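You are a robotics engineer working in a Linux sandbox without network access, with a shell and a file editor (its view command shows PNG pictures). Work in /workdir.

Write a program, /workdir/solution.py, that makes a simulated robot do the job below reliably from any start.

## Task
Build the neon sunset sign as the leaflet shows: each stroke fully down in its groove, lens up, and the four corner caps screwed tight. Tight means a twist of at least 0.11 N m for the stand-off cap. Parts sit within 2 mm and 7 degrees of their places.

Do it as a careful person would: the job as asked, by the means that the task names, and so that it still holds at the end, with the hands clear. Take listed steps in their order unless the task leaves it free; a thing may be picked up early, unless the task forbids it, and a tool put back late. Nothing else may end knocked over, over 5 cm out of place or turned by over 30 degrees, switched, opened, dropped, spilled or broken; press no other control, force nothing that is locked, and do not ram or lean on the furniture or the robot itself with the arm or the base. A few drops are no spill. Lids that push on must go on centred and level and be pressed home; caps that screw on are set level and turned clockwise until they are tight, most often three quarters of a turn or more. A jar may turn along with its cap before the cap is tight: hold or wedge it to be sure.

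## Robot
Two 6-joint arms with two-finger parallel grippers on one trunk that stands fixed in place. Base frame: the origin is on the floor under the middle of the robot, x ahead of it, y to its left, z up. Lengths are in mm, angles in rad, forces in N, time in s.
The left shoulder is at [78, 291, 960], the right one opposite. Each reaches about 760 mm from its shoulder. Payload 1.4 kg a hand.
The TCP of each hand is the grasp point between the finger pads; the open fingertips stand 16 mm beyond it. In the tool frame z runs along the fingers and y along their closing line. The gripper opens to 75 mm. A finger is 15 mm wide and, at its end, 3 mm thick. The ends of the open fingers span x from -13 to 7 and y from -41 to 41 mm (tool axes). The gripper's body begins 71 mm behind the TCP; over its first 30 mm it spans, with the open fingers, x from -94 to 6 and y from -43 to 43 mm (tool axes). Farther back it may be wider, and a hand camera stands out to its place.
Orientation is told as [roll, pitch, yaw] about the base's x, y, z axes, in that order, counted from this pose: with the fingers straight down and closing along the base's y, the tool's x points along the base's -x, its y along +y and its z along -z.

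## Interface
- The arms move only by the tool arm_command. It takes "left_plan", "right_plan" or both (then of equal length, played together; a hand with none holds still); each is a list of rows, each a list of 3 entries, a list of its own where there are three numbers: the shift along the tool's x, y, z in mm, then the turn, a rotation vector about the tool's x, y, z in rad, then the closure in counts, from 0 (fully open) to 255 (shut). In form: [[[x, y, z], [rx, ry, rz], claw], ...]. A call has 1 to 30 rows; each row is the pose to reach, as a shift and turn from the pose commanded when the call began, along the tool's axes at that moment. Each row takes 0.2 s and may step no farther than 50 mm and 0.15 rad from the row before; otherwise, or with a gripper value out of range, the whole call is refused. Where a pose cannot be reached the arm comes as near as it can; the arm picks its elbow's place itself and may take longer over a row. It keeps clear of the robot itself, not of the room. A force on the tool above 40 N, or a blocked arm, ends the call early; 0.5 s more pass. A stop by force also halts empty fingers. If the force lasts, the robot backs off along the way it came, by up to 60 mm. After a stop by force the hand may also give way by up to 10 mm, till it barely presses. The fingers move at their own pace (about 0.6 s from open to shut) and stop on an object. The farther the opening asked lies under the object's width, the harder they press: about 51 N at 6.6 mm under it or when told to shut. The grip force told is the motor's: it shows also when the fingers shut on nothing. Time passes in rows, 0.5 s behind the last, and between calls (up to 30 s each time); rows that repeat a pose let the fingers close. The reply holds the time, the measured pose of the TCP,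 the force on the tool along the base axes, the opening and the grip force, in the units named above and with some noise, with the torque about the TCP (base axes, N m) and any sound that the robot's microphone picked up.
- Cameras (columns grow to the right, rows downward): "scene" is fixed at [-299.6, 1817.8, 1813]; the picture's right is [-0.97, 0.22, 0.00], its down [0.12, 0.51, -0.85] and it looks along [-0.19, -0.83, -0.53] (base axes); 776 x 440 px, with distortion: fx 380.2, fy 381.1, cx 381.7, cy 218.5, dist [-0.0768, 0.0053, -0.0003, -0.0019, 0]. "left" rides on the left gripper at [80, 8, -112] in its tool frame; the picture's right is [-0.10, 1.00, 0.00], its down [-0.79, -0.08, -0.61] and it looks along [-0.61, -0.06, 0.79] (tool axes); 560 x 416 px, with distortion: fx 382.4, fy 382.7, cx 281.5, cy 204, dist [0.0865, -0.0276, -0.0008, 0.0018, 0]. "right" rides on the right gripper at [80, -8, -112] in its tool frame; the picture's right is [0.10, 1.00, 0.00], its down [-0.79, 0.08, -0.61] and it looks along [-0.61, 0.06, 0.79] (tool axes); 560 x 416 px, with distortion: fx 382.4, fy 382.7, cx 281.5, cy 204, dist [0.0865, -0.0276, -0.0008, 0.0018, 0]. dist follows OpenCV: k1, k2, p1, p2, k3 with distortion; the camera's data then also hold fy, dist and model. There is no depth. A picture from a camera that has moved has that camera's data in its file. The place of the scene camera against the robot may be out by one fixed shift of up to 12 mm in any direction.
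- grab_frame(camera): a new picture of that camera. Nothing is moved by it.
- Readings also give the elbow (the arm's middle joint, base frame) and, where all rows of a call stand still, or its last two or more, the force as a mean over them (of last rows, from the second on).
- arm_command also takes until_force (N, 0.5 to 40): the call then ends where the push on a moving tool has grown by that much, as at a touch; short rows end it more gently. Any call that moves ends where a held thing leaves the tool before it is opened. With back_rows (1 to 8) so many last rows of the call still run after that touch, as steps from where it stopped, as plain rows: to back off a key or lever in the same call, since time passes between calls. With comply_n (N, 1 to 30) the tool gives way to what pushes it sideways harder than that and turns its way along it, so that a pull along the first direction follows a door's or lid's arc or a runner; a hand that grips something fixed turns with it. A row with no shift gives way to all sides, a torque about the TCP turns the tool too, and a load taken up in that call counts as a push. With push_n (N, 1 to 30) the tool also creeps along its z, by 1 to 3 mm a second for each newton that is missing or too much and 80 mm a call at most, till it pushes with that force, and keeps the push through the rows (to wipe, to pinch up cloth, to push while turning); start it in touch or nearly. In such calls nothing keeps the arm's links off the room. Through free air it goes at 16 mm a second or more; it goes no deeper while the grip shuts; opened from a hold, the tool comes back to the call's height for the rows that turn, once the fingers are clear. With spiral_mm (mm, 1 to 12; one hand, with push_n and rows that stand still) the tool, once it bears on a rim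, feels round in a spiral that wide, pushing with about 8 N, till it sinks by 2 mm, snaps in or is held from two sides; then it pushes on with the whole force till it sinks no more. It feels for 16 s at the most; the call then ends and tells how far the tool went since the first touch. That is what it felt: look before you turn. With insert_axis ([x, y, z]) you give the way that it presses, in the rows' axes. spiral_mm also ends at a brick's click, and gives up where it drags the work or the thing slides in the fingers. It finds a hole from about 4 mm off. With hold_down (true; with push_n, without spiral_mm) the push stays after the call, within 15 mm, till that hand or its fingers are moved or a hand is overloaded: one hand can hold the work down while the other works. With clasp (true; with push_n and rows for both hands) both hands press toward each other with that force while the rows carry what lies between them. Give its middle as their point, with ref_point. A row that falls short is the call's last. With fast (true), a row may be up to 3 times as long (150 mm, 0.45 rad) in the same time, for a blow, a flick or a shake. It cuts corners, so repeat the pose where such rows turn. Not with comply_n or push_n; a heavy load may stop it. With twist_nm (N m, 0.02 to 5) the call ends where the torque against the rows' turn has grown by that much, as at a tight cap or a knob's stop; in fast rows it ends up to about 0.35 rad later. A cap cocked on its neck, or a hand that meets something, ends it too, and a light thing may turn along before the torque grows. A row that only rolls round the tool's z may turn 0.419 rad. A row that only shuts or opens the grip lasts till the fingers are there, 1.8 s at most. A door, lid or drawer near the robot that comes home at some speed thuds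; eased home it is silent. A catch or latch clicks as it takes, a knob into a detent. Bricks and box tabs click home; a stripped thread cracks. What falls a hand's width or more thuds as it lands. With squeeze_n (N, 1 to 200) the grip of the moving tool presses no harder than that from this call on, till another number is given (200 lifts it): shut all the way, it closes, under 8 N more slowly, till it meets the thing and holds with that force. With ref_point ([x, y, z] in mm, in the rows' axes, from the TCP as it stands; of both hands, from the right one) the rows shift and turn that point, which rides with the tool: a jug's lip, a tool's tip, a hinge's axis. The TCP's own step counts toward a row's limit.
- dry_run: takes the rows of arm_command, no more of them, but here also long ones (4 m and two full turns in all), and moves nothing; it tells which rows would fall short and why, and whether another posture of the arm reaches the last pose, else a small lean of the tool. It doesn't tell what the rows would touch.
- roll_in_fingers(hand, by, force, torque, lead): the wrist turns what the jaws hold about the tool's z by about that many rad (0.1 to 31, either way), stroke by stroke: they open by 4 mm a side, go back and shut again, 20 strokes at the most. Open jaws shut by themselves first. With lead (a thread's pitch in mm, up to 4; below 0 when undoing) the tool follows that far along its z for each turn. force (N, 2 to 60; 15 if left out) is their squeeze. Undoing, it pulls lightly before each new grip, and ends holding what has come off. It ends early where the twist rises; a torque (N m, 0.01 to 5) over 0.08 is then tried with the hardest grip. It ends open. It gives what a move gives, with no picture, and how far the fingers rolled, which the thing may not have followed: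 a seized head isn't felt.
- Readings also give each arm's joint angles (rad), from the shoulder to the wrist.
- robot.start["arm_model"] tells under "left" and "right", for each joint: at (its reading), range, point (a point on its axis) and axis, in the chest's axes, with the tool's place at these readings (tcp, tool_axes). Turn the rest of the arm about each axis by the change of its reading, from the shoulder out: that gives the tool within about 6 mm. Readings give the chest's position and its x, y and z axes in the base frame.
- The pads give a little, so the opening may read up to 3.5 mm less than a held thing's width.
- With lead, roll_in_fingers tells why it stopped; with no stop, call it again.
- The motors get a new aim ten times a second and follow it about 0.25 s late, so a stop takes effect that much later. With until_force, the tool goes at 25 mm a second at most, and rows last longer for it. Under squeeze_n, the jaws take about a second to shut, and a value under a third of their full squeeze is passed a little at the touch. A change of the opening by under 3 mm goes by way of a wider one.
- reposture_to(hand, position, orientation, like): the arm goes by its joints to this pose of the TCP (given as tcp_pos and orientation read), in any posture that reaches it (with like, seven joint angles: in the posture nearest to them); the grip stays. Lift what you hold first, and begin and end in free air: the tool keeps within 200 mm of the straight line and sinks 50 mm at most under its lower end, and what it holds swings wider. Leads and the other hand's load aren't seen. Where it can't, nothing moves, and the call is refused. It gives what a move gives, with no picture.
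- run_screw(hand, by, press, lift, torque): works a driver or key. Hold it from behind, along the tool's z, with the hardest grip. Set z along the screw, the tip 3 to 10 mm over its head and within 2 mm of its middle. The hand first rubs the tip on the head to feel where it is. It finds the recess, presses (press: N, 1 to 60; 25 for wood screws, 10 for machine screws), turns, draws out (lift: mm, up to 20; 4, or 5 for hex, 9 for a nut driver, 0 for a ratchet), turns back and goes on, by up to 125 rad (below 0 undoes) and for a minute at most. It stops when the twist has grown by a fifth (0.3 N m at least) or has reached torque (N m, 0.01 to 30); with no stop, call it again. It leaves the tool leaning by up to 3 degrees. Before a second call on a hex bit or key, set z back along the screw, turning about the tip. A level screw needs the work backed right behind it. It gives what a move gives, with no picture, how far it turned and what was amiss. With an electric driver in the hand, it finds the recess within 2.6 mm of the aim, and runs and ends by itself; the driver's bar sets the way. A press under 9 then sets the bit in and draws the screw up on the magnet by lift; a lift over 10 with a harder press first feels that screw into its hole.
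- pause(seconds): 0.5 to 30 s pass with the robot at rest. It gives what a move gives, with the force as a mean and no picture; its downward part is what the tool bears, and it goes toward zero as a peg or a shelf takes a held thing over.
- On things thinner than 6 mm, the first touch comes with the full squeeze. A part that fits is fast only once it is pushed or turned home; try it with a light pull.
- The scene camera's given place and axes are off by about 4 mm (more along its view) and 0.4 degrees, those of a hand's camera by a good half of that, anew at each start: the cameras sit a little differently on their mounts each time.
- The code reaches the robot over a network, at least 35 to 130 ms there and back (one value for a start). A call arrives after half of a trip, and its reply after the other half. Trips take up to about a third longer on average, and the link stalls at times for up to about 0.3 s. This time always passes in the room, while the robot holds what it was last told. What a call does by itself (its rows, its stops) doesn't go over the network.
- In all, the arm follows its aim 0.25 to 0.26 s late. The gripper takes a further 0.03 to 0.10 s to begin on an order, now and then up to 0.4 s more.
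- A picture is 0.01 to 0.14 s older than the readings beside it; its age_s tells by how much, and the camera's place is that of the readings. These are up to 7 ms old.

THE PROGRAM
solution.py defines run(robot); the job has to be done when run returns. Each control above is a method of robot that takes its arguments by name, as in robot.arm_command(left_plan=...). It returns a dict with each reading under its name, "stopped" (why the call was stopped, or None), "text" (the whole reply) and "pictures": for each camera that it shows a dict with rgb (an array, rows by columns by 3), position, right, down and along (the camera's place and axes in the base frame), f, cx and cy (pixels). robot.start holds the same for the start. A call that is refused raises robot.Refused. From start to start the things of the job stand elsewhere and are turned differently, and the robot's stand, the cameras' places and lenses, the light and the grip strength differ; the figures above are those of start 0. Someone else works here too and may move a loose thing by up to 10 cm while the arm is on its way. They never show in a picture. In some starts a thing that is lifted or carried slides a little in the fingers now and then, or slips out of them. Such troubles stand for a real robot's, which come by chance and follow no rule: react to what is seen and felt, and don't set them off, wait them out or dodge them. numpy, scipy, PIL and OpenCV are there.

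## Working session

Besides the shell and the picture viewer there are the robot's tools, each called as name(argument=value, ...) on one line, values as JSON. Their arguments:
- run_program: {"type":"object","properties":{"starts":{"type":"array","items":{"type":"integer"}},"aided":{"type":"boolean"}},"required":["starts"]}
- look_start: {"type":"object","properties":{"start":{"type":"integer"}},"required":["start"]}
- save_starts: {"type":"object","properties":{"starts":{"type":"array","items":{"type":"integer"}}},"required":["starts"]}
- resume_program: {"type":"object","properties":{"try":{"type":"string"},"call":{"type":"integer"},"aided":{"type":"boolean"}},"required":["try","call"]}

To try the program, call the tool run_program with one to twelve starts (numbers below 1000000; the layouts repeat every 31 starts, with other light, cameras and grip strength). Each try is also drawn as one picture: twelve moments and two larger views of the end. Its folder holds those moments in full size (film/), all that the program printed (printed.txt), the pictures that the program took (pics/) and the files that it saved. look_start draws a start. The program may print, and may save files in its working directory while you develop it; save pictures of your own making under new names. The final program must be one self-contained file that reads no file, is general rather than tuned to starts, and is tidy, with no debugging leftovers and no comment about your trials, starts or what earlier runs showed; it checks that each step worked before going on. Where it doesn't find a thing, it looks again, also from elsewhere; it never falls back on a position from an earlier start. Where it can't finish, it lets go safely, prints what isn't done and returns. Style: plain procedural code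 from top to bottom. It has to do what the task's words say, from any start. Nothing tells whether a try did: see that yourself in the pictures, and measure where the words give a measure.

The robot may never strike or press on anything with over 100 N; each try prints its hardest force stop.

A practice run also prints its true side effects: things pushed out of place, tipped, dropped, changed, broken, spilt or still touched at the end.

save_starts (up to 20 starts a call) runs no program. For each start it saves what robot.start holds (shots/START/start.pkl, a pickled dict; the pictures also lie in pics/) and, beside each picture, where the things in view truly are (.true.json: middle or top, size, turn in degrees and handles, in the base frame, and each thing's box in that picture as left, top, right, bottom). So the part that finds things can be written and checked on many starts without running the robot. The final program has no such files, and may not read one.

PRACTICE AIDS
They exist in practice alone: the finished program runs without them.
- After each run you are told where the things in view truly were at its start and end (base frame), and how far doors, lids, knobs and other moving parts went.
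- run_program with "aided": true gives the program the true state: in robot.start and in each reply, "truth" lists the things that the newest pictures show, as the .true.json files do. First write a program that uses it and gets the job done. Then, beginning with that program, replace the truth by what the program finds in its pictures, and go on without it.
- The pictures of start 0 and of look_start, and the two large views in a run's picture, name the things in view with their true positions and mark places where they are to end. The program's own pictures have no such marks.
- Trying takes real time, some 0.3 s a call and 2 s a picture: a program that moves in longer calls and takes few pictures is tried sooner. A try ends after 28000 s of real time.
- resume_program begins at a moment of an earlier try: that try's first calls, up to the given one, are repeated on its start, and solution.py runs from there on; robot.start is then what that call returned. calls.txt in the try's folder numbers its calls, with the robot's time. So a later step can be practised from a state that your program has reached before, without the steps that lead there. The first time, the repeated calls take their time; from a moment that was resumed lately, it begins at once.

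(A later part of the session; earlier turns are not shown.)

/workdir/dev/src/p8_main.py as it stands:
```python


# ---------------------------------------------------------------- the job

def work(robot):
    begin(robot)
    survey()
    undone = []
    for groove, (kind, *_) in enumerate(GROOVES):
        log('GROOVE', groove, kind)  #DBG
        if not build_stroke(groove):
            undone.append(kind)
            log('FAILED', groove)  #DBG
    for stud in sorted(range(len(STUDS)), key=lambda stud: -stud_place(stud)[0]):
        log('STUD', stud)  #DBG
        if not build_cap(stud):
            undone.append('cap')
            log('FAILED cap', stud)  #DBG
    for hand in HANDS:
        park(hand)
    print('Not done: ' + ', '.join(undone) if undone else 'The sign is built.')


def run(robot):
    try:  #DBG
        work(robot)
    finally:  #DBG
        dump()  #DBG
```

```bash
cd /workdir/dev; ls -la . src; cat mk.sh; wc -l src/*.py ../solution.py
```

```text
.:
total 316
drwxr-xr-x 4 agent agent  4096 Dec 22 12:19 .
drwxr-xr-x 7 agent agent  4096 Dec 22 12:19 ..
-rw-r--r-- 1 agent agent 12689 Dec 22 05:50 ba.pkl
-rw-r--r-- 1 agent agent  1711 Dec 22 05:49 ba.py
-rw-r--r-- 1 agent agent  5438 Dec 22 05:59 base0.py
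-rw-r--r-- 1 agent agent  2901 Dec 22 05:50 board0.py
-rw-r--r-- 1 agent agent  1208 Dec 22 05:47 cam0.py
-rw-r--r-- 1 agent agent  1944 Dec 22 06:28 fake.py
-rw-r--r-- 1 agent agent  3810 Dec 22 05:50 fitb.py
-rw-r--r-- 1 agent agent  2422 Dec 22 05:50 kerr.py
-rw-r--r-- 1 agent agent  1188 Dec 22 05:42 kin0.py
-rw-r--r-- 1 agent agent  2525 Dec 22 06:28 ld.py
-rw-r--r-- 1 agent agent 94143 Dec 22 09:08 lib.py
-rwxr-xr-x 1 agent agent   178 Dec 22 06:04 mk.sh
-rw-r--r-- 1 agent agent 12107 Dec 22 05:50 poses0.pkl
-rw-r--r-- 1 agent agent  2675 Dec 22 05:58 reach.py
-rw-r--r-- 1 agent agent   739 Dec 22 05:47 sheet.py
drwxr-xr-x 2 agent agent  4096 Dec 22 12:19 src
drwxr-xr-x 2 agent agent  4096 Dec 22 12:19 src_v1
-rw-r--r-- 1 agent agent   612 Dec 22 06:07 t1.py
-rw-r--r-- 1 agent agent  1498 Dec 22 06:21 t10.py
-rw-r--r-- 1 agent agent   808 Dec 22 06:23 t11.py
-rw-r--r-- 1 agent agent   671 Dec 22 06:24 t12.py
-rw-r--r-- 1 agent agent   940 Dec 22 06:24 t13.py
-rw-r--r-- 1 agent agent  1207 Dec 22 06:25 t14.py
-rw-r--r-- 1 agent agent   526 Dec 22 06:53 t15.py
-rw-r--r-- 1 agent agent   721 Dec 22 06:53 t16.py
-rw-r--r-- 1 agent agent  1233 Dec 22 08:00 t17.py
-rw-r--r-- 1 agent agent   943 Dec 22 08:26 t18.py
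-rw-r--r-- 1 agent agent   684 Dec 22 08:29 t19.py
-rw-r--r-- 1 agent agent  1485 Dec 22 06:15 t2.py
-rw-r--r-- 1 agent agent   931 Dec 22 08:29 t20.py
-rw-r--r-- 1 agent agent   749 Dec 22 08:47 t21.py
-rw-r--r-- 1 agent agent  1701 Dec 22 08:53 t22.py
-rw-r--r-- 1 agent agent  2627 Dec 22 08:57 t23.py
-rw-r--r-- 1 agent agent  1149 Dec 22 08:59 t24.py
-rw-r--r-- 1 agent agent   554 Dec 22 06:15 t3.py
-rw-r--r-- 1 agent agent  1591 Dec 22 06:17 t4.py
-rw-r--r-- 1 agent agent   923 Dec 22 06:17 t5.py
-rw-r--r-- 1 agent agent   962 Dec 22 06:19 t6.py
-rw-r--r-- 1 agent agent   856 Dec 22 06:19 t7.py
-rw-r--r-- 1 agent agent  2895 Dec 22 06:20 t8.py
-rw-r--r-- 1 agent agent  1451 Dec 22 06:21 t9.py
-rw-r--r-- 1 agent agent   805 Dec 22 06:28 x_first.py
-rw-r--r-- 1 agent agent  6879 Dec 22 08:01 x_ins.py
-rw-r--r-- 1 agent agent  9458 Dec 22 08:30 x_ins2.py
-rw-r--r-- 1 agent agent  2109 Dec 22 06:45 x_servo.py
-rw-r--r-- 1 agent agent  2714 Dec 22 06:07 x_survey.py

src:
total 124
drwxr-xr-x 2 agent agent  4096 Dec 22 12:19 .
drwxr-xr-x 4 agent agent  4096 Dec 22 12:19 ..
-rw-r--r-- 1 agent agent  2276 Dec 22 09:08 dbg.py
-rw-r--r-- 1 agent agent 13686 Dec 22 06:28 p1_geom.py
-rw-r--r-- 1 agent agent 13069 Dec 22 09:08 p2_board.py
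-rw-r--r-- 1 agent agent 11402 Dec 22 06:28 p3_parts.py
-rw-r--r-- 1 agent agent  5207 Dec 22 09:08 p4_motion.py
-rw-r--r-- 1 agent agent 20860 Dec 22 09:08 p5_plan.py
-rw-r--r-- 1 agent agent  5199 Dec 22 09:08 p6_survey.py
-rw-r--r-- 1 agent agent 22444 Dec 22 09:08 p7_work.py
-rw-r--r-- 1 agent agent   778 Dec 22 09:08 p8_main.py
#!/bin/bash
# usage: mk.sh main.py  -> builds solution.py and dev/lib.py
cd /workdir/dev
cat src/p[1-7]_*.py src/dbg.py > lib.py
cat lib.py ${1:-src/p8_main.py} > ../solution.py
    33 src/dbg.py
   352 src/p1_geom.py
   255 src/p2_board.py
   222 src/p3_parts.py
   128 src/p4_motion.py
   418 src/p5_plan.py
   115 src/p6_survey.py
   499 src/p7_work.py
    28 src/p8_main.py
  2050 ../solution.py
  4100 total
```

```bash
cd /workdir/dev; cat src/p1_geom.py
```

```text
"""Builds the neon sunset sign: sixteen strokes into their grooves, then four screw caps.

The arms' readings are some degrees off, so the grooved board serves as a calibration
target.  Every grasp and every insertion is aimed with the hand's own camera and is
checked in a picture afterwards.  Lengths are in mm; poses are 4 x 4 matrices.
"""
import math

import cv2
import numpy as np
from scipy.ndimage import map_coordinates
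from scipy.optimize import least_squares
from scipy.spatial.transform import Rotation

# ---------------------------------------------------------------- poses

FINGERS_DOWN = np.diag([-1.0, 1.0, -1.0])


def pose(place=(0, 0, 0), turn=(0, 0, 0)):
    """The pose with this place and this rotation vector."""
    T = np.eye(4)
    T[:3, :3] = cv2.Rodrigues(np.array(turn, float))[0]
    T[:3, 3] = place
    return T


def flat_pose(x, y, z, yaw):
    return pose((x, y, z), (0, 0, yaw))


def inverse(T):
    out = np.eye(4)
    out[:3, :3] = T[:3, :3].T
    out[:3, 3] = -T[:3, 3] @ T[:3, :3]
    return out


def apply(T, points):
    return np.asarray(points, float) @ T[:3, :3].T + T[:3, 3]


def turn_of(T):
    return Rotation.from_matrix(T[:3, :3]).as_rotvec()


def yaw_of(T):
    return math.atan2(T[1, 0], T[0, 0])


def lean_of(T):
    """The angle in degrees between a pose's z axis and the upright."""
    return math.degrees(math.acos(np.clip(T[2, 2], -1, 1)))


def wrap(angle):
    return (angle + math.pi) % (2 * math.pi) - math.pi


def norm(vectors):
    return np.linalg.norm(vectors, axis=-1)


def unit(vectors):
    return vectors / (norm(vectors)[..., None] + 1e-9)


def shifted(T, shift):
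    return pose(shift) @ T


def raised(T, height):
    return shifted(T, (0, 0, height))


def turned(T, turn, about):
    """The pose T turned by a rotation vector (base axes) about a point."""
    return pose(about, turn) @ pose(-np.asarray(about, float)) @ T


def blend(A, B, share):
    step = inverse(A) @ B
    return A @ pose(step[:3, 3] * share, turn_of(step) * share)


def tool_pose(tip, yaw, tilt, side=0.0):
    """The TCP's pose with the fingertips at tip, leaning by tilt toward the heading yaw."""
    T = pose(tip, (0, 0, yaw)) @ pose(turn=(0, -tilt, 0)) @ pose(turn=(side, 0, 0))
    T[:3, :3] = T[:3, :3] @ FINGERS_DOWN
    return T @ pose(-TIP)


# ---------------------------------------------------------------- the kit

TABLE_Z = 740.0
BOARD_Z = 770.0
BOARD_HALF = np.array([170.0, 120.0])
GROOVE_DEPTH = 4.4
GROOVE_HALF_WIDTH = 4.5
STUDS = np.array([[-153.0, -103.0], [153.0, -103.0], [-153.0, 103.0], [153.0, 103.0]])
STUD_HEIGHT = 9.7
CAP_RADIUS, CAP_TOP_RADIUS, CAP_HEIGHT = 11.4, 9.5, 14.0
STROKE_HEIGHT = 15.0
PROFILE = np.array([[3.2, 0], [4, 1.3], [4, 11], [3.46, 13], [2, 14.46], [0, 15],
                    [-2, 14.46], [-3.46, 13], [-4, 11], [-4, 1.3], [-3.2, 0]])
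SUNK_PROFILE = np.vstack([[[3.9, 3.7], [4, 3.9]], PROFILE[2:-2], [[-4, 3.9], [-3.9, 3.7]]])


def rounded(corners, radius):
    """A polyline with its corners rounded."""
    corners = np.array(corners, float)
    line = [corners[0]]
    for a, b, c in zip(corners, corners[1:], corners[2:]):
        u, v = unit(a - b), unit(c - b)
        half = math.acos(u @ v) / 2
        middle = b + unit(u + v) * radius / math.sin(half)
        first = b + u * radius / math.tan(half) - middle
        sweep = (2 * half - math.pi) * np.sign(u[0] * v[1] - u[1] * v[0])
        angles = math.atan2(first[1], first[0]) + np.linspace(0, sweep, 9)
        line += list(middle + radius * np.c_[np.cos(angles), np.sin(angles)])
    return np.array(line + [corners[-1]])


def wave(half_length, swing):
    x = np.linspace(-1, 1, 41)
    return np.c_[half_length * x, swing * np.sin(math.pi * x)]


def arc(radius):
    angles = np.linspace(math.pi + 0.012, -0.012, 41)
    return radius * np.c_[np.cos(angles), np.sin(angles)]


# Each groove's middle line; its stroke is half a millimetre shorter at either end.
LINES = {
    'sun': arc(35.9),
    'ray': np.array([[-17.5, 0], [17.5, 0]]),
    'hull': rounded([[-13.3, 22.5], [0, 0], [64.05, 0], [81.2, 21.85]], 9.9),
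    'mainsail': rounded([[0, 74.45], [0, 0], [53.95, 0], [21.75, 58.35]], 7.3),
    'jib': rounded([[40.25, 60.4], [0, 0], [38.45, 0]], 7.1),
    'long wave': wave(40.35, 4.85),
    'short wave': wave(28.35, 3.4),
    'gull': rounded([[-21.45, 16.2], [0, 0], [21.45, 16.2]], 9.3),
}
LINE_MIDDLES = {kind: (line.min(0) + line.max(0)) / 2 for kind, line in LINES.items()}
REVERSIBLE = ('ray', 'long wave', 'short wave')

# The grooves in the leaflet's order: kind, x, y and degrees in the board's frame.
GROOVES = [
    ('sun', -65.9, -20.0, 0.1),
    ('ray', -134.45, 2.3, 162), ('ray', -108.25, 38.35, 126), ('ray', -65.9, 52.05, 90),
    ('ray', -23.6, 38.3, 54), ('ray', 2.55, 2.3, 18),
    ('hull', 59.25, -35.0, 0.4), ('mainsail', 96.05, 8.0, 0), ('jib', 36.05, 8.0, 0),
    ('long wave', -99.8, -63.95, -0.35), ('long wave', 0.15, -63.95, -0.35),
    ('long wave', 100.1, -63.95, -0.35),
    ('short wave', -49.95, -97.95, -0.45), ('short wave', 49.95, -97.95, -0.45),
    ('gull', -110.65, 79.2, 8.1), ('gull', 6.5, 77.2, -10.0),
]


def line_length(kind):
    return norm(np.diff(LINES[kind], axis=0)).sum()


def along_line(kind, distances):
    """Points and tangents at these distances along a stroke, about the stroke's middle."""
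    line = LINES[kind] - LINE_MIDDLES[kind]
    run = np.r_[0, np.cumsum(norm(np.diff(line, axis=0)))]

    def at(d):
        return np.c_[np.interp(d, run, line[:, 0]), np.interp(d, run, line[:, 1])]

    return at(distances), unit(at(distances + 1.0) - at(distances - 1.0))


def seat_of(groove):
    """The pose, in the board's frame, of a stroke that is fully down in this groove."""
    kind, x, y, degrees = GROOVES[groove]
    return flat_pose(x, y, -GROOVE_DEPTH, math.radians(degrees)) @ pose((*LINE_MIDDLES[kind], 0))


def stroke_mesh(kind, profile=PROFILE):
    """Rings of surface points along a stroke; the stroke's foot is at z = 0."""
    length = line_length(kind)
    points, tangents = along_line(kind, np.linspace(0.5, length - 0.5, int(length / 2.5)))
    across = tangents[:, ::-1] * [-1, 1]
    flat = points[:, None] + across[:, None] * profile[None, :, :1]
    return np.dstack([flat, np.broadcast_to(profile[:, 1], flat.shape[:2])])


def board_edges():
    """Points, outward normals and groove numbers (-1: the rim) of the board's edges."""
    points, normals, owners = [], [], []
    for groove, (kind, *_) in enumerate(GROOVES):
        length, seat = line_length(kind), seat_of(groove)
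        middle, tangents = along_line(kind, np.linspace(2, length - 2, int(length / 3)))
        across = tangents[:, ::-1] * [-1, 1]
        ends, outward = along_line(kind, np.array([0, length]))
        outward = outward * [[-1], [1]]
        beside = 1.3 * outward[:, ::-1] * [-1, 1]
        local = np.vstack([middle + GROOVE_HALF_WIDTH * across, middle - GROOVE_HALF_WIDTH * across,
                           ends + beside, ends - beside])
        points.append(local @ seat[:2, :2].T + seat[:2, 3])
        normals.append(np.vstack([across, -across, outward, outward]) @ seat[:2, :2].T)
        owners += [groove] * len(local)
    run = np.linspace(-0.97, 0.97, 40)[:, None]
    for normal in np.array([[1.0, 0], [-1, 0], [0, 1], [0, -1]]):
        points.append((normal + run * normal[::-1]) * BOARD_HALF)
        normals.append(np.tile(normal, (len(run), 1)))
        owners += [-1] * len(run)
    return np.vstack(points), np.vstack(normals), np.array(owners)


def cap_mesh():
    angles = np.linspace(0, 2 * math.pi, 16, endpoint=False)
    return np.array([np.c_[CAP_RADIUS * np.cos(angles), CAP_RADIUS * np.sin(angles), np.full(16, z)]
                     for z in (0, CAP_HEIGHT - 1)])


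MESHES = {**{kind: stroke_mesh(kind) for kind in LINES}, 'cap': cap_mesh()}
EDGE_POINTS, EDGE_NORMALS, EDGE_OWNERS = board_edges()

# ---------------------------------------------------------------- the arms

HANDS = ('left', 'right')
SIDE = {'left': 1, 'right': -1}
OTHER = {'left': 'right', 'right': 'left'}
SHOULDER = {hand: np.array([60.0, 300.0 * SIDE[hand], 960.0]) for hand in HANDS}
UPPER_ARM, FOREARM, FOREARM_BEND = 264.0, math.hypot(245, 60), math.atan2(60, 245)
SHOULDER_REACH, WRIST_DROP = 20.0, 74.0
WRIST_IN_TOOL = np.array([-44.0, 0.0, -166.3])
JOINT_LOW = np.array([-2.58, -1.535, 0.035, -1.535, 0.035, -2.059])
JOINT_HIGH = np.array([3.01, 2.059, 3.054, 1.535, 3.106, 2.059])
TIP = np.array([0.0, 0.0, 16.0])
FULL_OPENING = 75.0


def camera_mount(hand):
    T = pose((79.6, 7.8 * SIDE[hand], -112.2))
    ahead = unit(np.array([-0.6092, -0.0597 * SIDE[hand], 0.7907]))
    right = np.array([-0.0975 * SIDE[hand], 0.9952, 0.0])
    right = unit(right - ahead * (ahead @ right))
    T[:3, :3] = np.c_[right, np.cross(ahead, right), ahead]
    return T


MOUNT = {hand: camera_mount(hand) for hand in HANDS}


def forward(hand, joints):
    """The TCP's pose(s) at these joint angles."""
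    q, s = np.asarray(joints, float), SIDE[hand]
    heading, elbow = -s * q[..., 0], q[..., 1] + q[..., 2] - FOREARM_BEND
    pitch = q[..., 1] + q[..., 2] + q[..., 3] - math.pi
    out = (SHOULDER_REACH + UPPER_ARM * np.sin(q[..., 1]) + FOREARM * np.sin(elbow)
           - WRIST_DROP * np.sin(pitch))
    up = UPPER_ARM * np.cos(q[..., 1]) + FOREARM * np.cos(elbow) - WRIST_DROP * np.cos(pitch)
    wrist = np.stack([pitch, s * (q[..., 4] - math.pi / 2), s * q[..., 5]], -1)
    axes = (Rotation.from_rotvec(heading[..., None] * [0, 0, 1])
            * Rotation.from_euler('YXZ', wrist)).as_matrix() @ FINGERS_DOWN
    T = np.zeros(q.shape[:-1] + (4, 4))
    T[..., :3, :3], T[..., 3, 3] = axes, 1
    T[..., :3, 3] = (SHOULDER[hand] + np.stack([out * np.cos(heading), out * np.sin(heading), up], -1)
                     - axes @ WRIST_IN_TOOL)
    return T


def backward(hand, T):
    """The joint angles for the TCP's pose(s); out of reach, the elbow comes out straight."""
    s, axes = SIDE[hand], T[..., :3, :3] @ FINGERS_DOWN
    wrist = T[..., :3, 3] + T[..., :3, :3] @ WRIST_IN_TOOL - SHOULDER[hand]
    heading = np.arctan2(wrist[..., 1], wrist[..., 0])
    cos, sin = np.cos(heading)[..., None], np.sin(heading)[..., None]
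    ahead = cos * axes[..., 0, :] + sin * axes[..., 1, :]
    beside = cos * axes[..., 1, :] - sin * axes[..., 0, :]
    pitch = np.arctan2(ahead[..., 2], axes[..., 2, 2])
    out = np.hypot(wrist[..., 0], wrist[..., 1]) - SHOULDER_REACH + WRIST_DROP * np.sin(pitch)
    up = wrist[..., 2] + WRIST_DROP * np.cos(pitch)
    span = np.hypot(out, up)
    at_shoulder = (UPPER_ARM ** 2 + span ** 2 - FOREARM ** 2) / (2 * UPPER_ARM * span)
    at_elbow = (UPPER_ARM ** 2 + FOREARM ** 2 - span ** 2) / (2 * UPPER_ARM * FOREARM)
    shoulder = math.pi / 2 - np.arctan2(up, out) - np.arccos(np.clip(at_shoulder, -1, 1))
    elbow = math.pi + FOREARM_BEND - np.arccos(np.clip(at_elbow, -1, 1))
    return np.stack([-s * heading, shoulder, elbow, pitch - shoulder - elbow + math.pi,
                     math.pi / 2 - s * np.arcsin(np.clip(beside[..., 2], -1, 1)),
                     s * np.arctan2(beside[..., 0], beside[..., 1])], -1)


# ---------------------------------------------------------------- what is known

# An arm's errors: six joint offsets, its base's shift, its camera's shift and turn, the sag of
# three joints and its base's lean.
ERROR_SPREAD = np.r_[np.radians([2, 2, 2, 4, 4, 6]), [2, 2, 2], [2.5, 2.5, 2.5],
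                     np.radians([0.3, 0.3, 0.3]), np.radians([0.15, 0.3, 0.2, 0.4])]
USUAL_SAG = np.radians([0.22, 0.35, 0.25])
USUAL_LEAN = math.radians(-0.75)
WRIST_PLAY = math.radians(0.1)

ARM = {}
WORLD = {}


def joint_errors(errors, joints):
    """How far the joints truly stand from their readings."""
    q = np.asarray(joints, float)
    upper, fore = np.sin(q[..., 1]), np.sin(q[..., 1] + q[..., 2] - FOREARM_BEND)
    wrist = np.sin(q[..., 1] + q[..., 2] + q[..., 3]) + 0.12 * np.cos(q[..., 5])
    sideways = np.cos(q[..., 4]) - 0.25 * np.sin(q[..., 5])
    off = np.zeros(q.shape) + errors[:6]
    off[..., 1:4] += (errors[15:18] + USUAL_SAG) * np.stack(
        [1.3 * upper + fore + 0.3 * wrist - 1.7, 1.7 * fore + 0.6 * wrist - 1.6, 1.6 * wrist], -1)
    off[..., 3] += WRIST_PLAY * np.tanh(wrist / 0.07)
    off[..., 4] += WRIST_PLAY * np.tanh(sideways / 0.08)
    return off


def base_error(hand, errors):
    return turned(pose(errors[6:9]), (0, errors[18] + USUAL_LEAN, 0), SHOULDER[hand])


def true_pose(hand, joints, errors=None):
    """Where the TCP truly is at these joint readings."""
    errors = ARM[hand]['errors'] if errors is None else errors
    return base_error(hand, errors) @ forward(hand, joints + joint_errors(errors, joints))


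def true_joints(hand, T):
    return backward(hand, inverse(base_error(hand, ARM[hand]['errors'])) @ T)


def readings_of(hand, joints):
    errors = ARM[hand]['errors']
    return joints - joint_errors(errors, joints - joint_errors(errors, joints - errors[:6]))


def readings_for(hand, T):
    """The joint readings at which the TCP truly has the pose(s) T."""
    return readings_of(hand, true_joints(hand, T))


def true_mount(hand, errors=None):
    errors = ARM[hand]['errors'] if errors is None else errors
    return shifted(MOUNT[hand], errors[9:12]) @ pose(turn=errors[12:15])


def ease(hand, T):
    """The room, in rad, that the joints have at the pose(s) T; below 0 it is out of reach."""
    joints = true_joints(hand, T)
    read = readings_of(hand, joints)
    room = np.minimum(read - JOINT_LOW, JOINT_HIGH - read).min(-1)
    elbow = np.minimum(read[..., 2], joints[..., 2])
    return np.minimum(np.minimum(room - 0.05, (elbow - 0.42) / 2), (2.75 - elbow) / 2)
```

```bash
cd /workdir/dev; cat src/p7_work.py
```

```text
# ---------------------------------------------------------------- looking again

def known(kind):
    return [thing for thing in WORLD['things'] if thing['kind'] == kind]


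def forget(thing):
    WORLD['things'] = [other for other in WORLD['things'] if other is not thing]


def nearer_hand(point):
    return min(HANDS, key=lambda hand: norm(point - SHOULDER[hand]))


def visit(hand, T):
    """A view from this pose, with the other arm out of the way."""
    park(OTHER[hand])
    travel(hand, T, SHUT)
    return look(hand)


def views_of(point, distance):
    """Views of a point, one after the other, from ever other sides."""
    first = nearer_hand(point)
    for hand, roll, tilt in ((first, 0, 0), (first, 60, 10), (OTHER[first], 0, 10), (first, -60, 10)):
        T = view_pose(hand, point, distance, roll * SIDE[hand], tilt)
        if T is not None:
            yield visit(hand, T)


def loose_pixels(view):
    """The free pixels less those of the grooves, the studs and all that sits in or on them."""
    board, mask = WORLD['board'], view['free'].copy()
    for groove, (kind, *_) in enumerate(GROOVES):
        if groove in WORLD['filled']:
            mask[silhouette(view, kind, board @ seat_of(groove), 3) > 0] = 0
    for stud in WORLD['capped']:
        mask[silhouette(view, 'cap', pose(stud_place(stud) + [0, 0, 2]), 5) > 0] = 0
    return mask


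def without_grooves(view, mask):
    """A mask less the empty grooves, whose floors look like white strokes."""
    mask = mask.copy()
    for groove, (kind, *_) in enumerate(GROOVES):
        pixels = project(view, apply(WORLD['board'] @ seat_of(groove), MESHES[kind][:, [1, 9]] + [0, 0, 1]))
        if groove not in WORLD['filled'] and at_pixels(view['free'], pixels).any():
            cv2.polylines(mask, [np.int32(pixels[:, 0]), np.int32(pixels[:, 1])], False, 0, 3)
            cv2.fillPoly(mask, [np.int32(np.vstack([pixels[:, 0], pixels[::-1, 1]]))], 0)
    return mask


def take_in(view, kind):
    """Notes a thing of this kind that the view shows and that isn't known yet; True if there is one."""
    mask, beside_board = loose_pixels(view), off_board(view)
    loose = dict(view, free=without_grooves(view, mask) if COLOUR_OF[kind] == 'white' else mask)
    kinds = [other for other, colour in COLOUR_OF.items() if colour == COLOUR_OF[kind]]
    fits = (find_things(loose, kinds, TABLE_Z, lambda place: on_open_table(place) and beside_board(place))
            + find_things(loose, kinds, BOARD_Z, lambda place: not beside_board(place)))
    log('  take_in', kind, [(f['kind'], f['pose'][:3, 3].round().tolist(), round(float(f['score']), 2)) for f in fits])  #DBG
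    new = [fit for fit in fits if fit['kind'] == kind and fit['score'] > 0.42
           and all(norm((fit['pose'] - thing['pose'])[:2, 3]) > 13 for thing in known(kind))]
    if new:
        T = max(new, key=lambda fit: fit['score'])['pose']
        on_board = T[2, 3] > TABLE_Z + 15
        WORLD['things'].append(new_thing(kind, levelled(T, BOARD_Z - 2 if on_board else TABLE_Z), askew=on_board))
    return bool(new)


def search(kind, near):
    """Looks for a missing thing, first near a place and then all over the table."""
    log('SEARCH', kind, near)  #DBG
    if any(take_in(view, kind) for view in views_of(near, 270)):
        return True
    poses = [(hand, polar_pose(hand, *spot)) for hand in HANDS for spot in SURVEY]
    poses.sort(key=lambda entry: (entry[0] != nearer_hand(near), norm(entry[1][:2, 3] - near[:2]) // 150))
    return any(take_in(visit(hand, T), kind) for hand, T in poses)


def see_board(view, near, hidden=0):
    """Measures where the board lies as this hand sees it in this posture; False if it isn't seen."""
    board, about = WORLD['board'], pose((near[0], near[1], BOARD_Z))
    view = dict(view, free=view['free'] & (1 - hidden))
    fit = fit_board(view, inverse(view['camera']) @ board,
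                    stiffness=stiffness_about(board, about, (3, 3, 1.0, 0.004, 0.004, 0.02)))
    if fit:  #DBG
        d = inverse(about) @ view['camera'] @ fit['relative'] @ inverse(board) @ about  #DBG
        log('  board', d[:3, 3], np.degrees(turn_of(d)), fit['hits'], fit['share'])  #DBG
    if not fit or fit['hits'] < 35 or fit['share'] < 0.52:
        return False
    WORLD['board'] = view['camera'] @ fit['relative']
    return True


def find_board(view, hidden=0):
    """Finds the board anew after it has moved."""
    board = WORLD['board']
    fit = search_board(dict(view, free=view['free'] & (1 - hidden)), board[:2, 3], 120,
                       yaw_of(board) + np.radians(np.arange(-30, 31, 3)))
    log('  find_board', fit and (fit['hits'], fit['share'], (view['camera'] @ fit['relative'])[:3, 3]))  #DBG
    if fit:
        WORLD['board'] = levelled(view['camera'] @ fit['relative'], BOARD_Z)
    return fit is not None


# ---------------------------------------------------------------- picking up and putting down

def holding(hand):
    held = ARM[hand]['held']
    return held is not None and -4.5 < ARM[hand]['width'] - GRASPS[held['kind']]['width'][held['grasp']] < 3


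def held_pose(hand):
    return tool(hand) @ ARM[hand]['held']['grip']


def held_pixels(view):
    held = ARM[view['hand']]['held']
    return silhouette(view, held['kind'], held_pose(view['hand']), 4) if held else 0


def refit(view, thing):
    """Corrects a thing's pose from close by; False if it isn't there."""
    stiffness = np.diag(1 / np.square([30, 30, 0.05, 0.003, 0.003, 0.001 if thing['kind'] == 'cap' else 1.0]))
    fit = fit_thing(view, thing['kind'], thing['pose'], stiffness, (10, 7, 5, 3, 2))
    if fit:  #DBG
        log('  refit', thing['kind'], (fit['pose'] - thing['pose'])[:3, 3], math.degrees(wrap(yaw_of(fit['pose']) - yaw_of(thing['pose']))), fit['hits'], fit['share'], overlap(view, thing['kind'], fit['pose']))  #DBG
    if not fit or fit['share'] < 0.35:
        return False
    thing['pose'] = fit['pose']
    return True


def see_grip(view, spread=(2, 2, 0.03, 0.001, 0.001, 0.05)):
    """Measures how the held thing lies in the fingers."""
    hand, held = view['hand'], ARM[view['hand']]['held']
    fit = fit_thing(view, held['kind'], held_pose(hand), np.diag(1 / np.square(spread)), (7, 5, 3, 2, 2))
    if fit:  #DBG
        d = inverse(held_pose(hand)) @ fit['pose']  #DBG
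        log('  grip', d[:3, 3], np.degrees(turn_of(d)), fit['hits'], fit['share'])  #DBG
    if fit and fit['share'] > 0.3:
        held['grip'] = inverse(tool(hand)) @ fit['pose']


def let_go(hand, room):
    unload(hand)
    set_grip(hand, ARM[hand]['width'] + room)
    ARM[hand]['held'] = None
    rise(hand, 38)


def find_dropped(hand):
    """Looks for the thing that this hand has lost."""
    kind, below = ARM[hand]['held']['kind'], apply(tool(hand), TIP) * [1, 1, 0] + [0, 0, TABLE_Z + 15]
    log('DROPPED', kind, below, ARM[hand]['width'])  #DBG
    ARM[hand]['held'] = None
    set_grip(hand, ARM[hand]['width'] + PICK_ROOM)
    rise(hand, 30)
    search(kind, below)


def pick(plan):
    """Takes a thing as planned; False, with what is known brought up to date, where that fails."""
    hand, thing, grasp = plan['hand'], plan['thing'], plan['grasp']
    kind, planned, (degrees, wider, _) = thing['kind'], thing['pose'], SKEWS[plan['skew']]
    table, hold = GRASPS[kind], skewed(kind, grasp, degrees)
    park(OTHER[hand])
    travel(hand, within_reach(hand, raised(planned @ hold, 40)), claw_for(table['width'][grasp] + PICK_ROOM + wider))
    view = look(hand)
    if not refit(view, thing):
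        forget(thing)
        if not take_in(view, kind):
            search(kind, planned[:3, 3])
        return False
    if norm((thing['pose'] - planned)[:3, 3]) > 12 or abs(wrap(yaw_of(thing['pose']) - yaw_of(planned))) > 0.25:
        return False
    settle(hand, raised(thing['pose'] @ hold, 14), 2.0, 4, 0.02, 2)
    refit(look(hand), thing)
    if settle(hand, thing['pose'] @ hold, 1.3, 1.0, 0.02) or norm(miss_of(hand, thing['pose'] @ hold)[0]) < 4:
        set_grip(hand, 0, squeeze_n=200)
    aligned = thing['pose'] @ hold @ inverse(table['pose'][grasp])
    ARM[hand]['held'] = dict(thing, grasp=grasp, grip=inverse(tool(hand)) @ aligned)
    log('closed', ARM[hand]['width'], WORLD['reply'][hand + '_grasp_force'])  #DBG
    if not holding(hand):
        blame(thing, hand, grasp)
        let_go(hand, max(PICK_ROOM, table['width'][grasp] + PICK_ROOM - ARM[hand]['width']))
        return False
    forget(thing)
    see_grip(look(hand), (3 + wider / 4, 3 + wider / 4, 0.03, 0.001, 0.001, 0.08))
    return True


def carry(hand, T):
    """Brings the held thing to the pose T; False, after a search for it, if it is lost on the way."""
    for _ in range(2):
        if travel(hand, within_reach(hand, T @ inverse(ARM[hand]['held']['grip']))) or not holding(hand):
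            break
    if not holding(hand):
        find_dropped(hand)
    return holding(hand)


def put_down(hand, place):
    """Sets the held thing down on the table."""
    held = ARM[hand]['held']
    if not carry(hand, raised(place, 8)):
        return
    see_grip(look(hand))
    goal = place @ inverse(held['grip'])
    sideways = (corrected(hand, goal) - goal)[:3, 3] * [1, 1, 0]
    for depth in (6, 10):
        drive(hand, [shifted(goal, sideways - [0, 0, share * depth]) for share in (0.4, 0.8, 1, 1)])
        if held_pose(hand)[2, 3] < TABLE_Z + 1.2:
            break
    log('DOWN', held['kind'], (held_pose(hand) - place)[:3, 3])  #DBG
    thing = dict(held, pose=levelled(held_pose(hand), TABLE_Z), askew=False, moves=held['moves'] + 1)
    let_go(hand, PICK_ROOM)
    WORLD['things'].append(thing)


def set_aside(hand, finish):
    """Puts the held thing on a free place from where it can be taken to its goal afresh."""
    held = ARM[hand]['held']
    blame(held, hand, held['grasp'])
    costs = GRASPS[held['kind']]['cost']
    first = {other: np.where((np.arange(len(costs)) == held['grasp']) & (other == hand), 0, np.inf) for other in HANDS}
    plan = staging_plan(held, first, {other: finish[other] + costs + held['troubles'][other] for other in HANDS})
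    plan = plan or staging_plan(held, first, first)
    put_down(hand, plan['place'] if plan else held['pose'])


def fetch(kind, finish):
    """Gets a thing into a hand that can bring it to its goal; the hand, or None."""
    for _ in range(9):
        if not known(kind) and not search(kind, WORLD['board'][:3, 3]):
            return None
        plan = plan_for(known(kind), finish)
        log('PLAN', kind, plan and (plan['hand'], round(plan['cost'], 1), plan['thing']['pose'][:3, 3].round().tolist(), 'tilt', round(math.degrees(TILTS[plan['grasp'] % len(TILTS)])), 'skew', int(plan['skew']), plan['place'][:2, 3].tolist() if 'place' in plan else ''))  #DBG
        if plan is None:
            return None
        if pick(plan):
            if 'place' not in plan:
                return plan['hand']
            put_down(plan['hand'], plan['place'])
    return None


def hover(hand, goal):
    """Carries the held thing over a place on the board, goal(), and measures both; False if that fails."""
    WORLD['board'] = levelled(WORLD['board'], BOARD_Z)
    for height in (0, 70, 0, 130, 0):
        if not carry(hand, raised(goal(), height)):
            return False
        view = look(hand)
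        see_grip(view)
        if height:
            find_board(view, held_pixels(view))
        elif see_board(view, goal()[:3, 3], held_pixels(view)):
            return True
    return True


# ---------------------------------------------------------------- setting a stroke in

PRESS = 11.0


def press_in(hand, seat, lead, tilt):
    """From above its groove, works a stroke's lead in and then lowers the rest; True if it went down."""
    grip, frame = ARM[hand]['held']['grip'], seat @ lead

    def lead_place():
        log('  I', off_lead(hand, frame, lead))  #DBG
        return apply(inverse(frame) @ held_pose(hand), lead[:3, 3])

    def path(steps):
        return [seat @ led_in(lead, along + bias[0], across + bias[1], -press, share * tilt) @ inverse(grip)
                for along, across, press, share in steps]

    # The arm rests some millimetres off its aim, and it takes about five more to make it push.
    bias = apply(inverse(frame) @ aim(hand) @ grip, lead[:3, 3]) - lead_place()
    drive(hand, path([(-2.5, 0, -4, 1), (-2.5, 0, 1, 1), (-2.5, 0, 1, 1)]))
    bias += 0.8 * ([-2.5, 0, 0] - lead_place())
    drive(hand, path([(-2.5, 0, share * PRESS, 1) for share in (0.4, 0.7, 1, 1)]))
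    place = lead_place()
    if place[2] > 2.2:
        bias += 0.6 * ([-2.5, 0, 0] - place)
        side = -np.sign(place[1]) or 1
        drive(hand, path([(-2.5, side * across, PRESS, 1) for across in (3, 5.5, 7.5, 3, -1, -4, -6, -8, -3, 1, 4, 0)]))
        lead_place()  #DBG
    drive(hand, path([(along, across, PRESS + 1, 1) for along, across in
                      ((1, 0), (3, 4), (4.5, 5), (6, -1), (7, -5), (8, -4), (8, 2))]))
    lowest = lead_place()[2]
    drive(hand, path([(8, across, PRESS + 2, share) for across, share in
                      ((4, 0.85), (0, 0.7), (-4, 0.55), (-3, 0.45), (3, 0.35), (4, 0.25), (-2, 0.12), (-4, 0), (3, 0))]))
    for _ in range(2):
        lead_place()  #DBG
        drive(hand, path([(along, across, PRESS + 3, 0) for along, across in
                          ((4, 7), (-2, 6), (-5, 0), (-1, -7), (6, -6), (8, 0), (2, 0))]))
        height = lead_place()[2]
        if height < 1.9 or height < min(lowest + 1.5, 3.0):
            return holding(hand)
    return False


def seat_offset(view, groove):
    """How far a stroke appears from its seat at the most; None where the view doesn't tell."""
    kind, seat = GROOVES[groove][0], seat_of(groove)
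    if not see_board(view, (WORLD['board'] @ seat)[:3, 3], silhouette(view, kind, WORLD['board'] @ seat, 7)):
        return None
    T, line = WORLD['board'] @ seat, MESHES[kind][:, 5]
    fit = fit_thing(view, kind, T, np.diag(1 / np.square([5, 5, 0.02, 0.001, 0.001, 0.2])), (8, 5, 3, 2), sunk=True)
    offset = norm(apply(fit['pose'], line) - apply(T, line)).max() if fit and fit['share'] > 0.3 else np.inf
    log('  offset', groove, offset, fit and (fit['hits'], round(fit['share'], 2)), true_near(T[:3, 3]))  #DBG
    return offset


def side_views(hand, groove):
    """Views of a groove from its sides, where a stroke's height shows."""
    seat, maps, poses = WORLD['board'] @ seat_of(groove), height_maps(), []
    for yaw in yaw_of(seat) + np.radians([90, -90, 65, -65, 115, -115, 40, -40, 140, -140]):
        for tilt in np.radians([15, 25]):
            T = tool_pose(seat[:3, 3] + [-12 * math.cos(yaw), -12 * math.sin(yaw), 62], yaw, tilt)
            if ease(hand, T) > 0.03 and clearance(maps, T, hand_points(hand, 40)) > 15:
                poses.append((3 * abs(math.cos(yaw - yaw_of(seat))) + norm(turn_of(inverse(tool(hand)) @ T)), yaw, T))
                break
    while poses:
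        _, yaw, T = min(poses, key=lambda entry: entry[0])
        poses = [entry for entry in poses if abs(wrap(entry[1] - yaw)) > 0.6]
        travel(hand, T, claw_for(50))
        yield look(hand)
    yield from views_of(seat[:3, 3], 220)


def is_seated(hand, groove):
    """Looks from up to four sides whether a stroke is down in its groove."""
    offsets = []
    for count, view in enumerate(side_views(hand, groove)):
        offset = seat_offset(view, groove)
        offsets += [] if offset is None else [offset]
        if offsets and (offsets[0] < 1.4 or len(offsets) > 1 and max(offsets) < 2.0):
            return True
        if len(offsets) == 3 or count == 3 or len(offsets) == 2 and min(offsets) > 2.5:
            break
    return not offsets or np.median(offsets) < 2.0


def try_groove(hand, groove):
    """Tries the two best ways into a groove with the held stroke; True if it is down."""
    held, ways = ARM[hand]['held'], seat_ways(groove)
    costs = way_costs(hand, groove, inverse(held['grip'])[None], GRASPS[held['kind']]['width'][[held['grasp']]],
                      height_maps())[:, 0]
    for _ in range(2):
        seat, lead, tilt, _ = ways[np.argmin(costs)]
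        log('WAY', groove, round(math.degrees(yaw_of(lead))), round(math.degrees(tilt)), costs.min(), 'elbow', ARM[hand]['joints'][2])  #DBG
        costs[np.argmin(costs)] += 1.2
        if not hover(hand, lambda: WORLD['board'] @ seat @ led_in(lead, -2.5, 0, 11, tilt)):
            return False
        if press_in(hand, WORLD['board'] @ seat, lead, tilt):
            return True
        log('NOT DOWN')  #DBG
        unload(hand)
    return False


def build_stroke(groove):
    kind = GROOVES[groove][0]
    for _ in range(4):
        maps = height_maps()
        finish = {hand: groove_costs(hand, groove, maps) for hand in HANDS}
        hand = fetch(kind, finish)
        if hand is None:
            return False
        if try_groove(hand, groove):
            let_go(hand, RELEASE_ROOM)
            if is_seated(hand, groove):
                WORLD['filled'].add(groove)
                return True
            log('NOT SEATED', groove)  #DBG
            seat = WORLD['board'] @ seat_of(groove)
            if not any(take_in(view, kind) for view in views_of(seat[:3, 3], 220)):
                WORLD['things'].append(new_thing(kind, raised(seat, 2.4), askew=True))
        elif holding(hand):
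            set_aside(hand, finish)
    return False


# ---------------------------------------------------------------- screwing a cap on

CAP_OPENING = 2 * CAP_RADIUS + 8
TIGHT_TWIST = 0.17


def press_on(hand, stud, heading):
    """Brings the held cap down over a stud; True if the stud went into it."""
    held = ARM[hand]['held']

    def goal(x, y, height):
        return flat_pose(*stud_place(stud) + [x, y, height], heading - heading_of(inverse(held['grip'])))

    def cap_place():
        log('  C', held_pose(hand)[:3, 3] - stud_place(stud))  #DBG
        return held_pose(hand)[:3, 3] - stud_place(stud)

    def path(steps):
        return [goal(x + bias[0], y + bias[1], height) @ inverse(held['grip']) for x, y, height in steps]

    for _ in range(3):
        if not hover(hand, lambda: goal(0, 0, STUD_HEIGHT + 11)):
            return False
        bias = (aim(hand) @ held['grip'] - held_pose(hand))[:3, 3]
        drive(hand, path([(0, 0, STUD_HEIGHT + height) for height in (4, -1, -1)]))
        bias -= 0.8 * cap_place()
        drive(hand, path([(0, 0, STUD_HEIGHT - share * PRESS) for share in (0.4, 0.7, 1, 1)]))
        for radius in (4.5, 6, 7.5, None):
            place = cap_place()
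            if place[2] < STUD_HEIGHT - 2.5:
                drive(hand, path([(x, y, -6) for x, y in ((3, 0), (0, 3), (-3, 0), (0, -3), (0, 0))]))
                cap_place()  #DBG
                return holding(hand)
            if radius:
                bias -= 0.6 * place
                drive(hand, path([(radius * math.cos(angle), radius * math.sin(angle), STUD_HEIGHT - PRESS)
                                  for angle in np.arange(12) * math.pi / 5] + [(0, 0, STUD_HEIGHT - PRESS)]))
        unload(hand)
    return False


def tighten(hand, stud):
    """Turns a cap, stroke by stroke, until two strokes running have met the twist of a tight one."""
    way = turning_way(hand, stud, height_maps())
    if way is None:
        return False
    first, last = way['middle'] + way['sweep'] / 2, way['middle'] - way['sweep'] / 2
    log('TURNING', stud, hand, np.degrees([way['tilt'], way['sweep']]))  #DBG

    def hold(heading):
        return hold_at(stud_place(stud) + [0, 0, 3], heading, way['tilt'])

    def heading():
        return way['middle'] + wrap(heading_of(tool(hand)) - way['middle'])

    def arc_to(end, step):
        return [hold(angle) for angle in np.linspace(heading(), end, math.ceil(abs(end - heading()) / step) + 2)[1:]]

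    total, stops, misses, unseen = 0.0, 0, 0, np.inf
    travel(hand, within_reach(hand, raised(hold(first), 25)), claw_for(CAP_OPENING + 4))
    while stops < 2 and total < 14 * math.pi and misses < 4:
        if unseen > 7:
            view, unseen = look(hand), 0
            see_board(view, stud_place(stud), silhouette(view, 'cap', pose(stud_place(stud) + [0, 0, 3]), 6))
            log('  cap', true_near(stud_place(stud)))  #DBG
        anchor(hand)
        settle(hand, hold(first), 2.5, 3.5, 0.1, 2)
        set_grip(hand, 0, squeeze_n=35)
        start, gripped = heading(), ARM[hand]['width'] > 2 * CAP_RADIUS - 5
        ran = gripped and drive(hand, arc_to(last, 0.13), twist_nm=TIGHT_TWIST)
        angle, gripped = start - heading(), ARM[hand]['width'] > 2 * CAP_RADIUS - 5
        log('TURN', ran, math.degrees(angle), math.degrees(total), miss_of(hand, hold(heading()))[0], ARM[hand]['width'], WORLD['reply'][hand + '_grasp_force'])  #DBG
        total, unseen = total + angle, unseen + angle
        stops = 0 if ran or not gripped else stops + 1 if angle < 0.6 else 1
        set_grip(hand, CAP_OPENING)
        if not gripped:
            misses, unseen = misses + 1, np.inf
            rise(hand, 25)
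            travel(hand, within_reach(hand, raised(hold(first), 25)))
        elif stops < 2:
            drive(hand, arc_to(first, 0.28), fast=True)
    rise(hand, 38)
    return stops == 2


def cap_height(view, stud):
    """How high a cap's foot stands over the board; None if no cap is seen on the stud."""
    see_board(view, stud_place(stud), silhouette(view, 'cap', pose(stud_place(stud) + [0, 0, 3]), 6))
    fit = fit_thing(view, 'cap', pose(stud_place(stud) + [0, 0, 2.5]),
                    np.diag(1 / np.square([0.03, 0.03, 10, 0.001, 0.001, 0.001])), (8, 5, 3, 2))
    log('  cap height', fit and (fit['pose'][2, 3] - stud_place(stud)[2], fit['share']), true_near(stud_place(stud)))  #DBG
    return fit['pose'][2, 3] - stud_place(stud)[2] if fit and fit['share'] > 0.3 else None


def build_cap(stud):
    for _ in range(4):
        maps = height_maps()
        finish = {hand: stud_costs(hand, stud, maps) for hand in HANDS}
        hand = fetch('cap', finish)
        if hand is None:
            return False
        if press_on(hand, stud, turning_way(hand, stud, maps)['middle']):
            let_go(hand, RELEASE_ROOM + 3)
            cap_height(look(hand), stud)  #DBG
            tight = tighten(hand, stud)
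            cap_height(look(hand), stud)
            WORLD['capped'].add(stud)
            return tight
        if holding(hand):
            set_aside(hand, finish)
    return False
```

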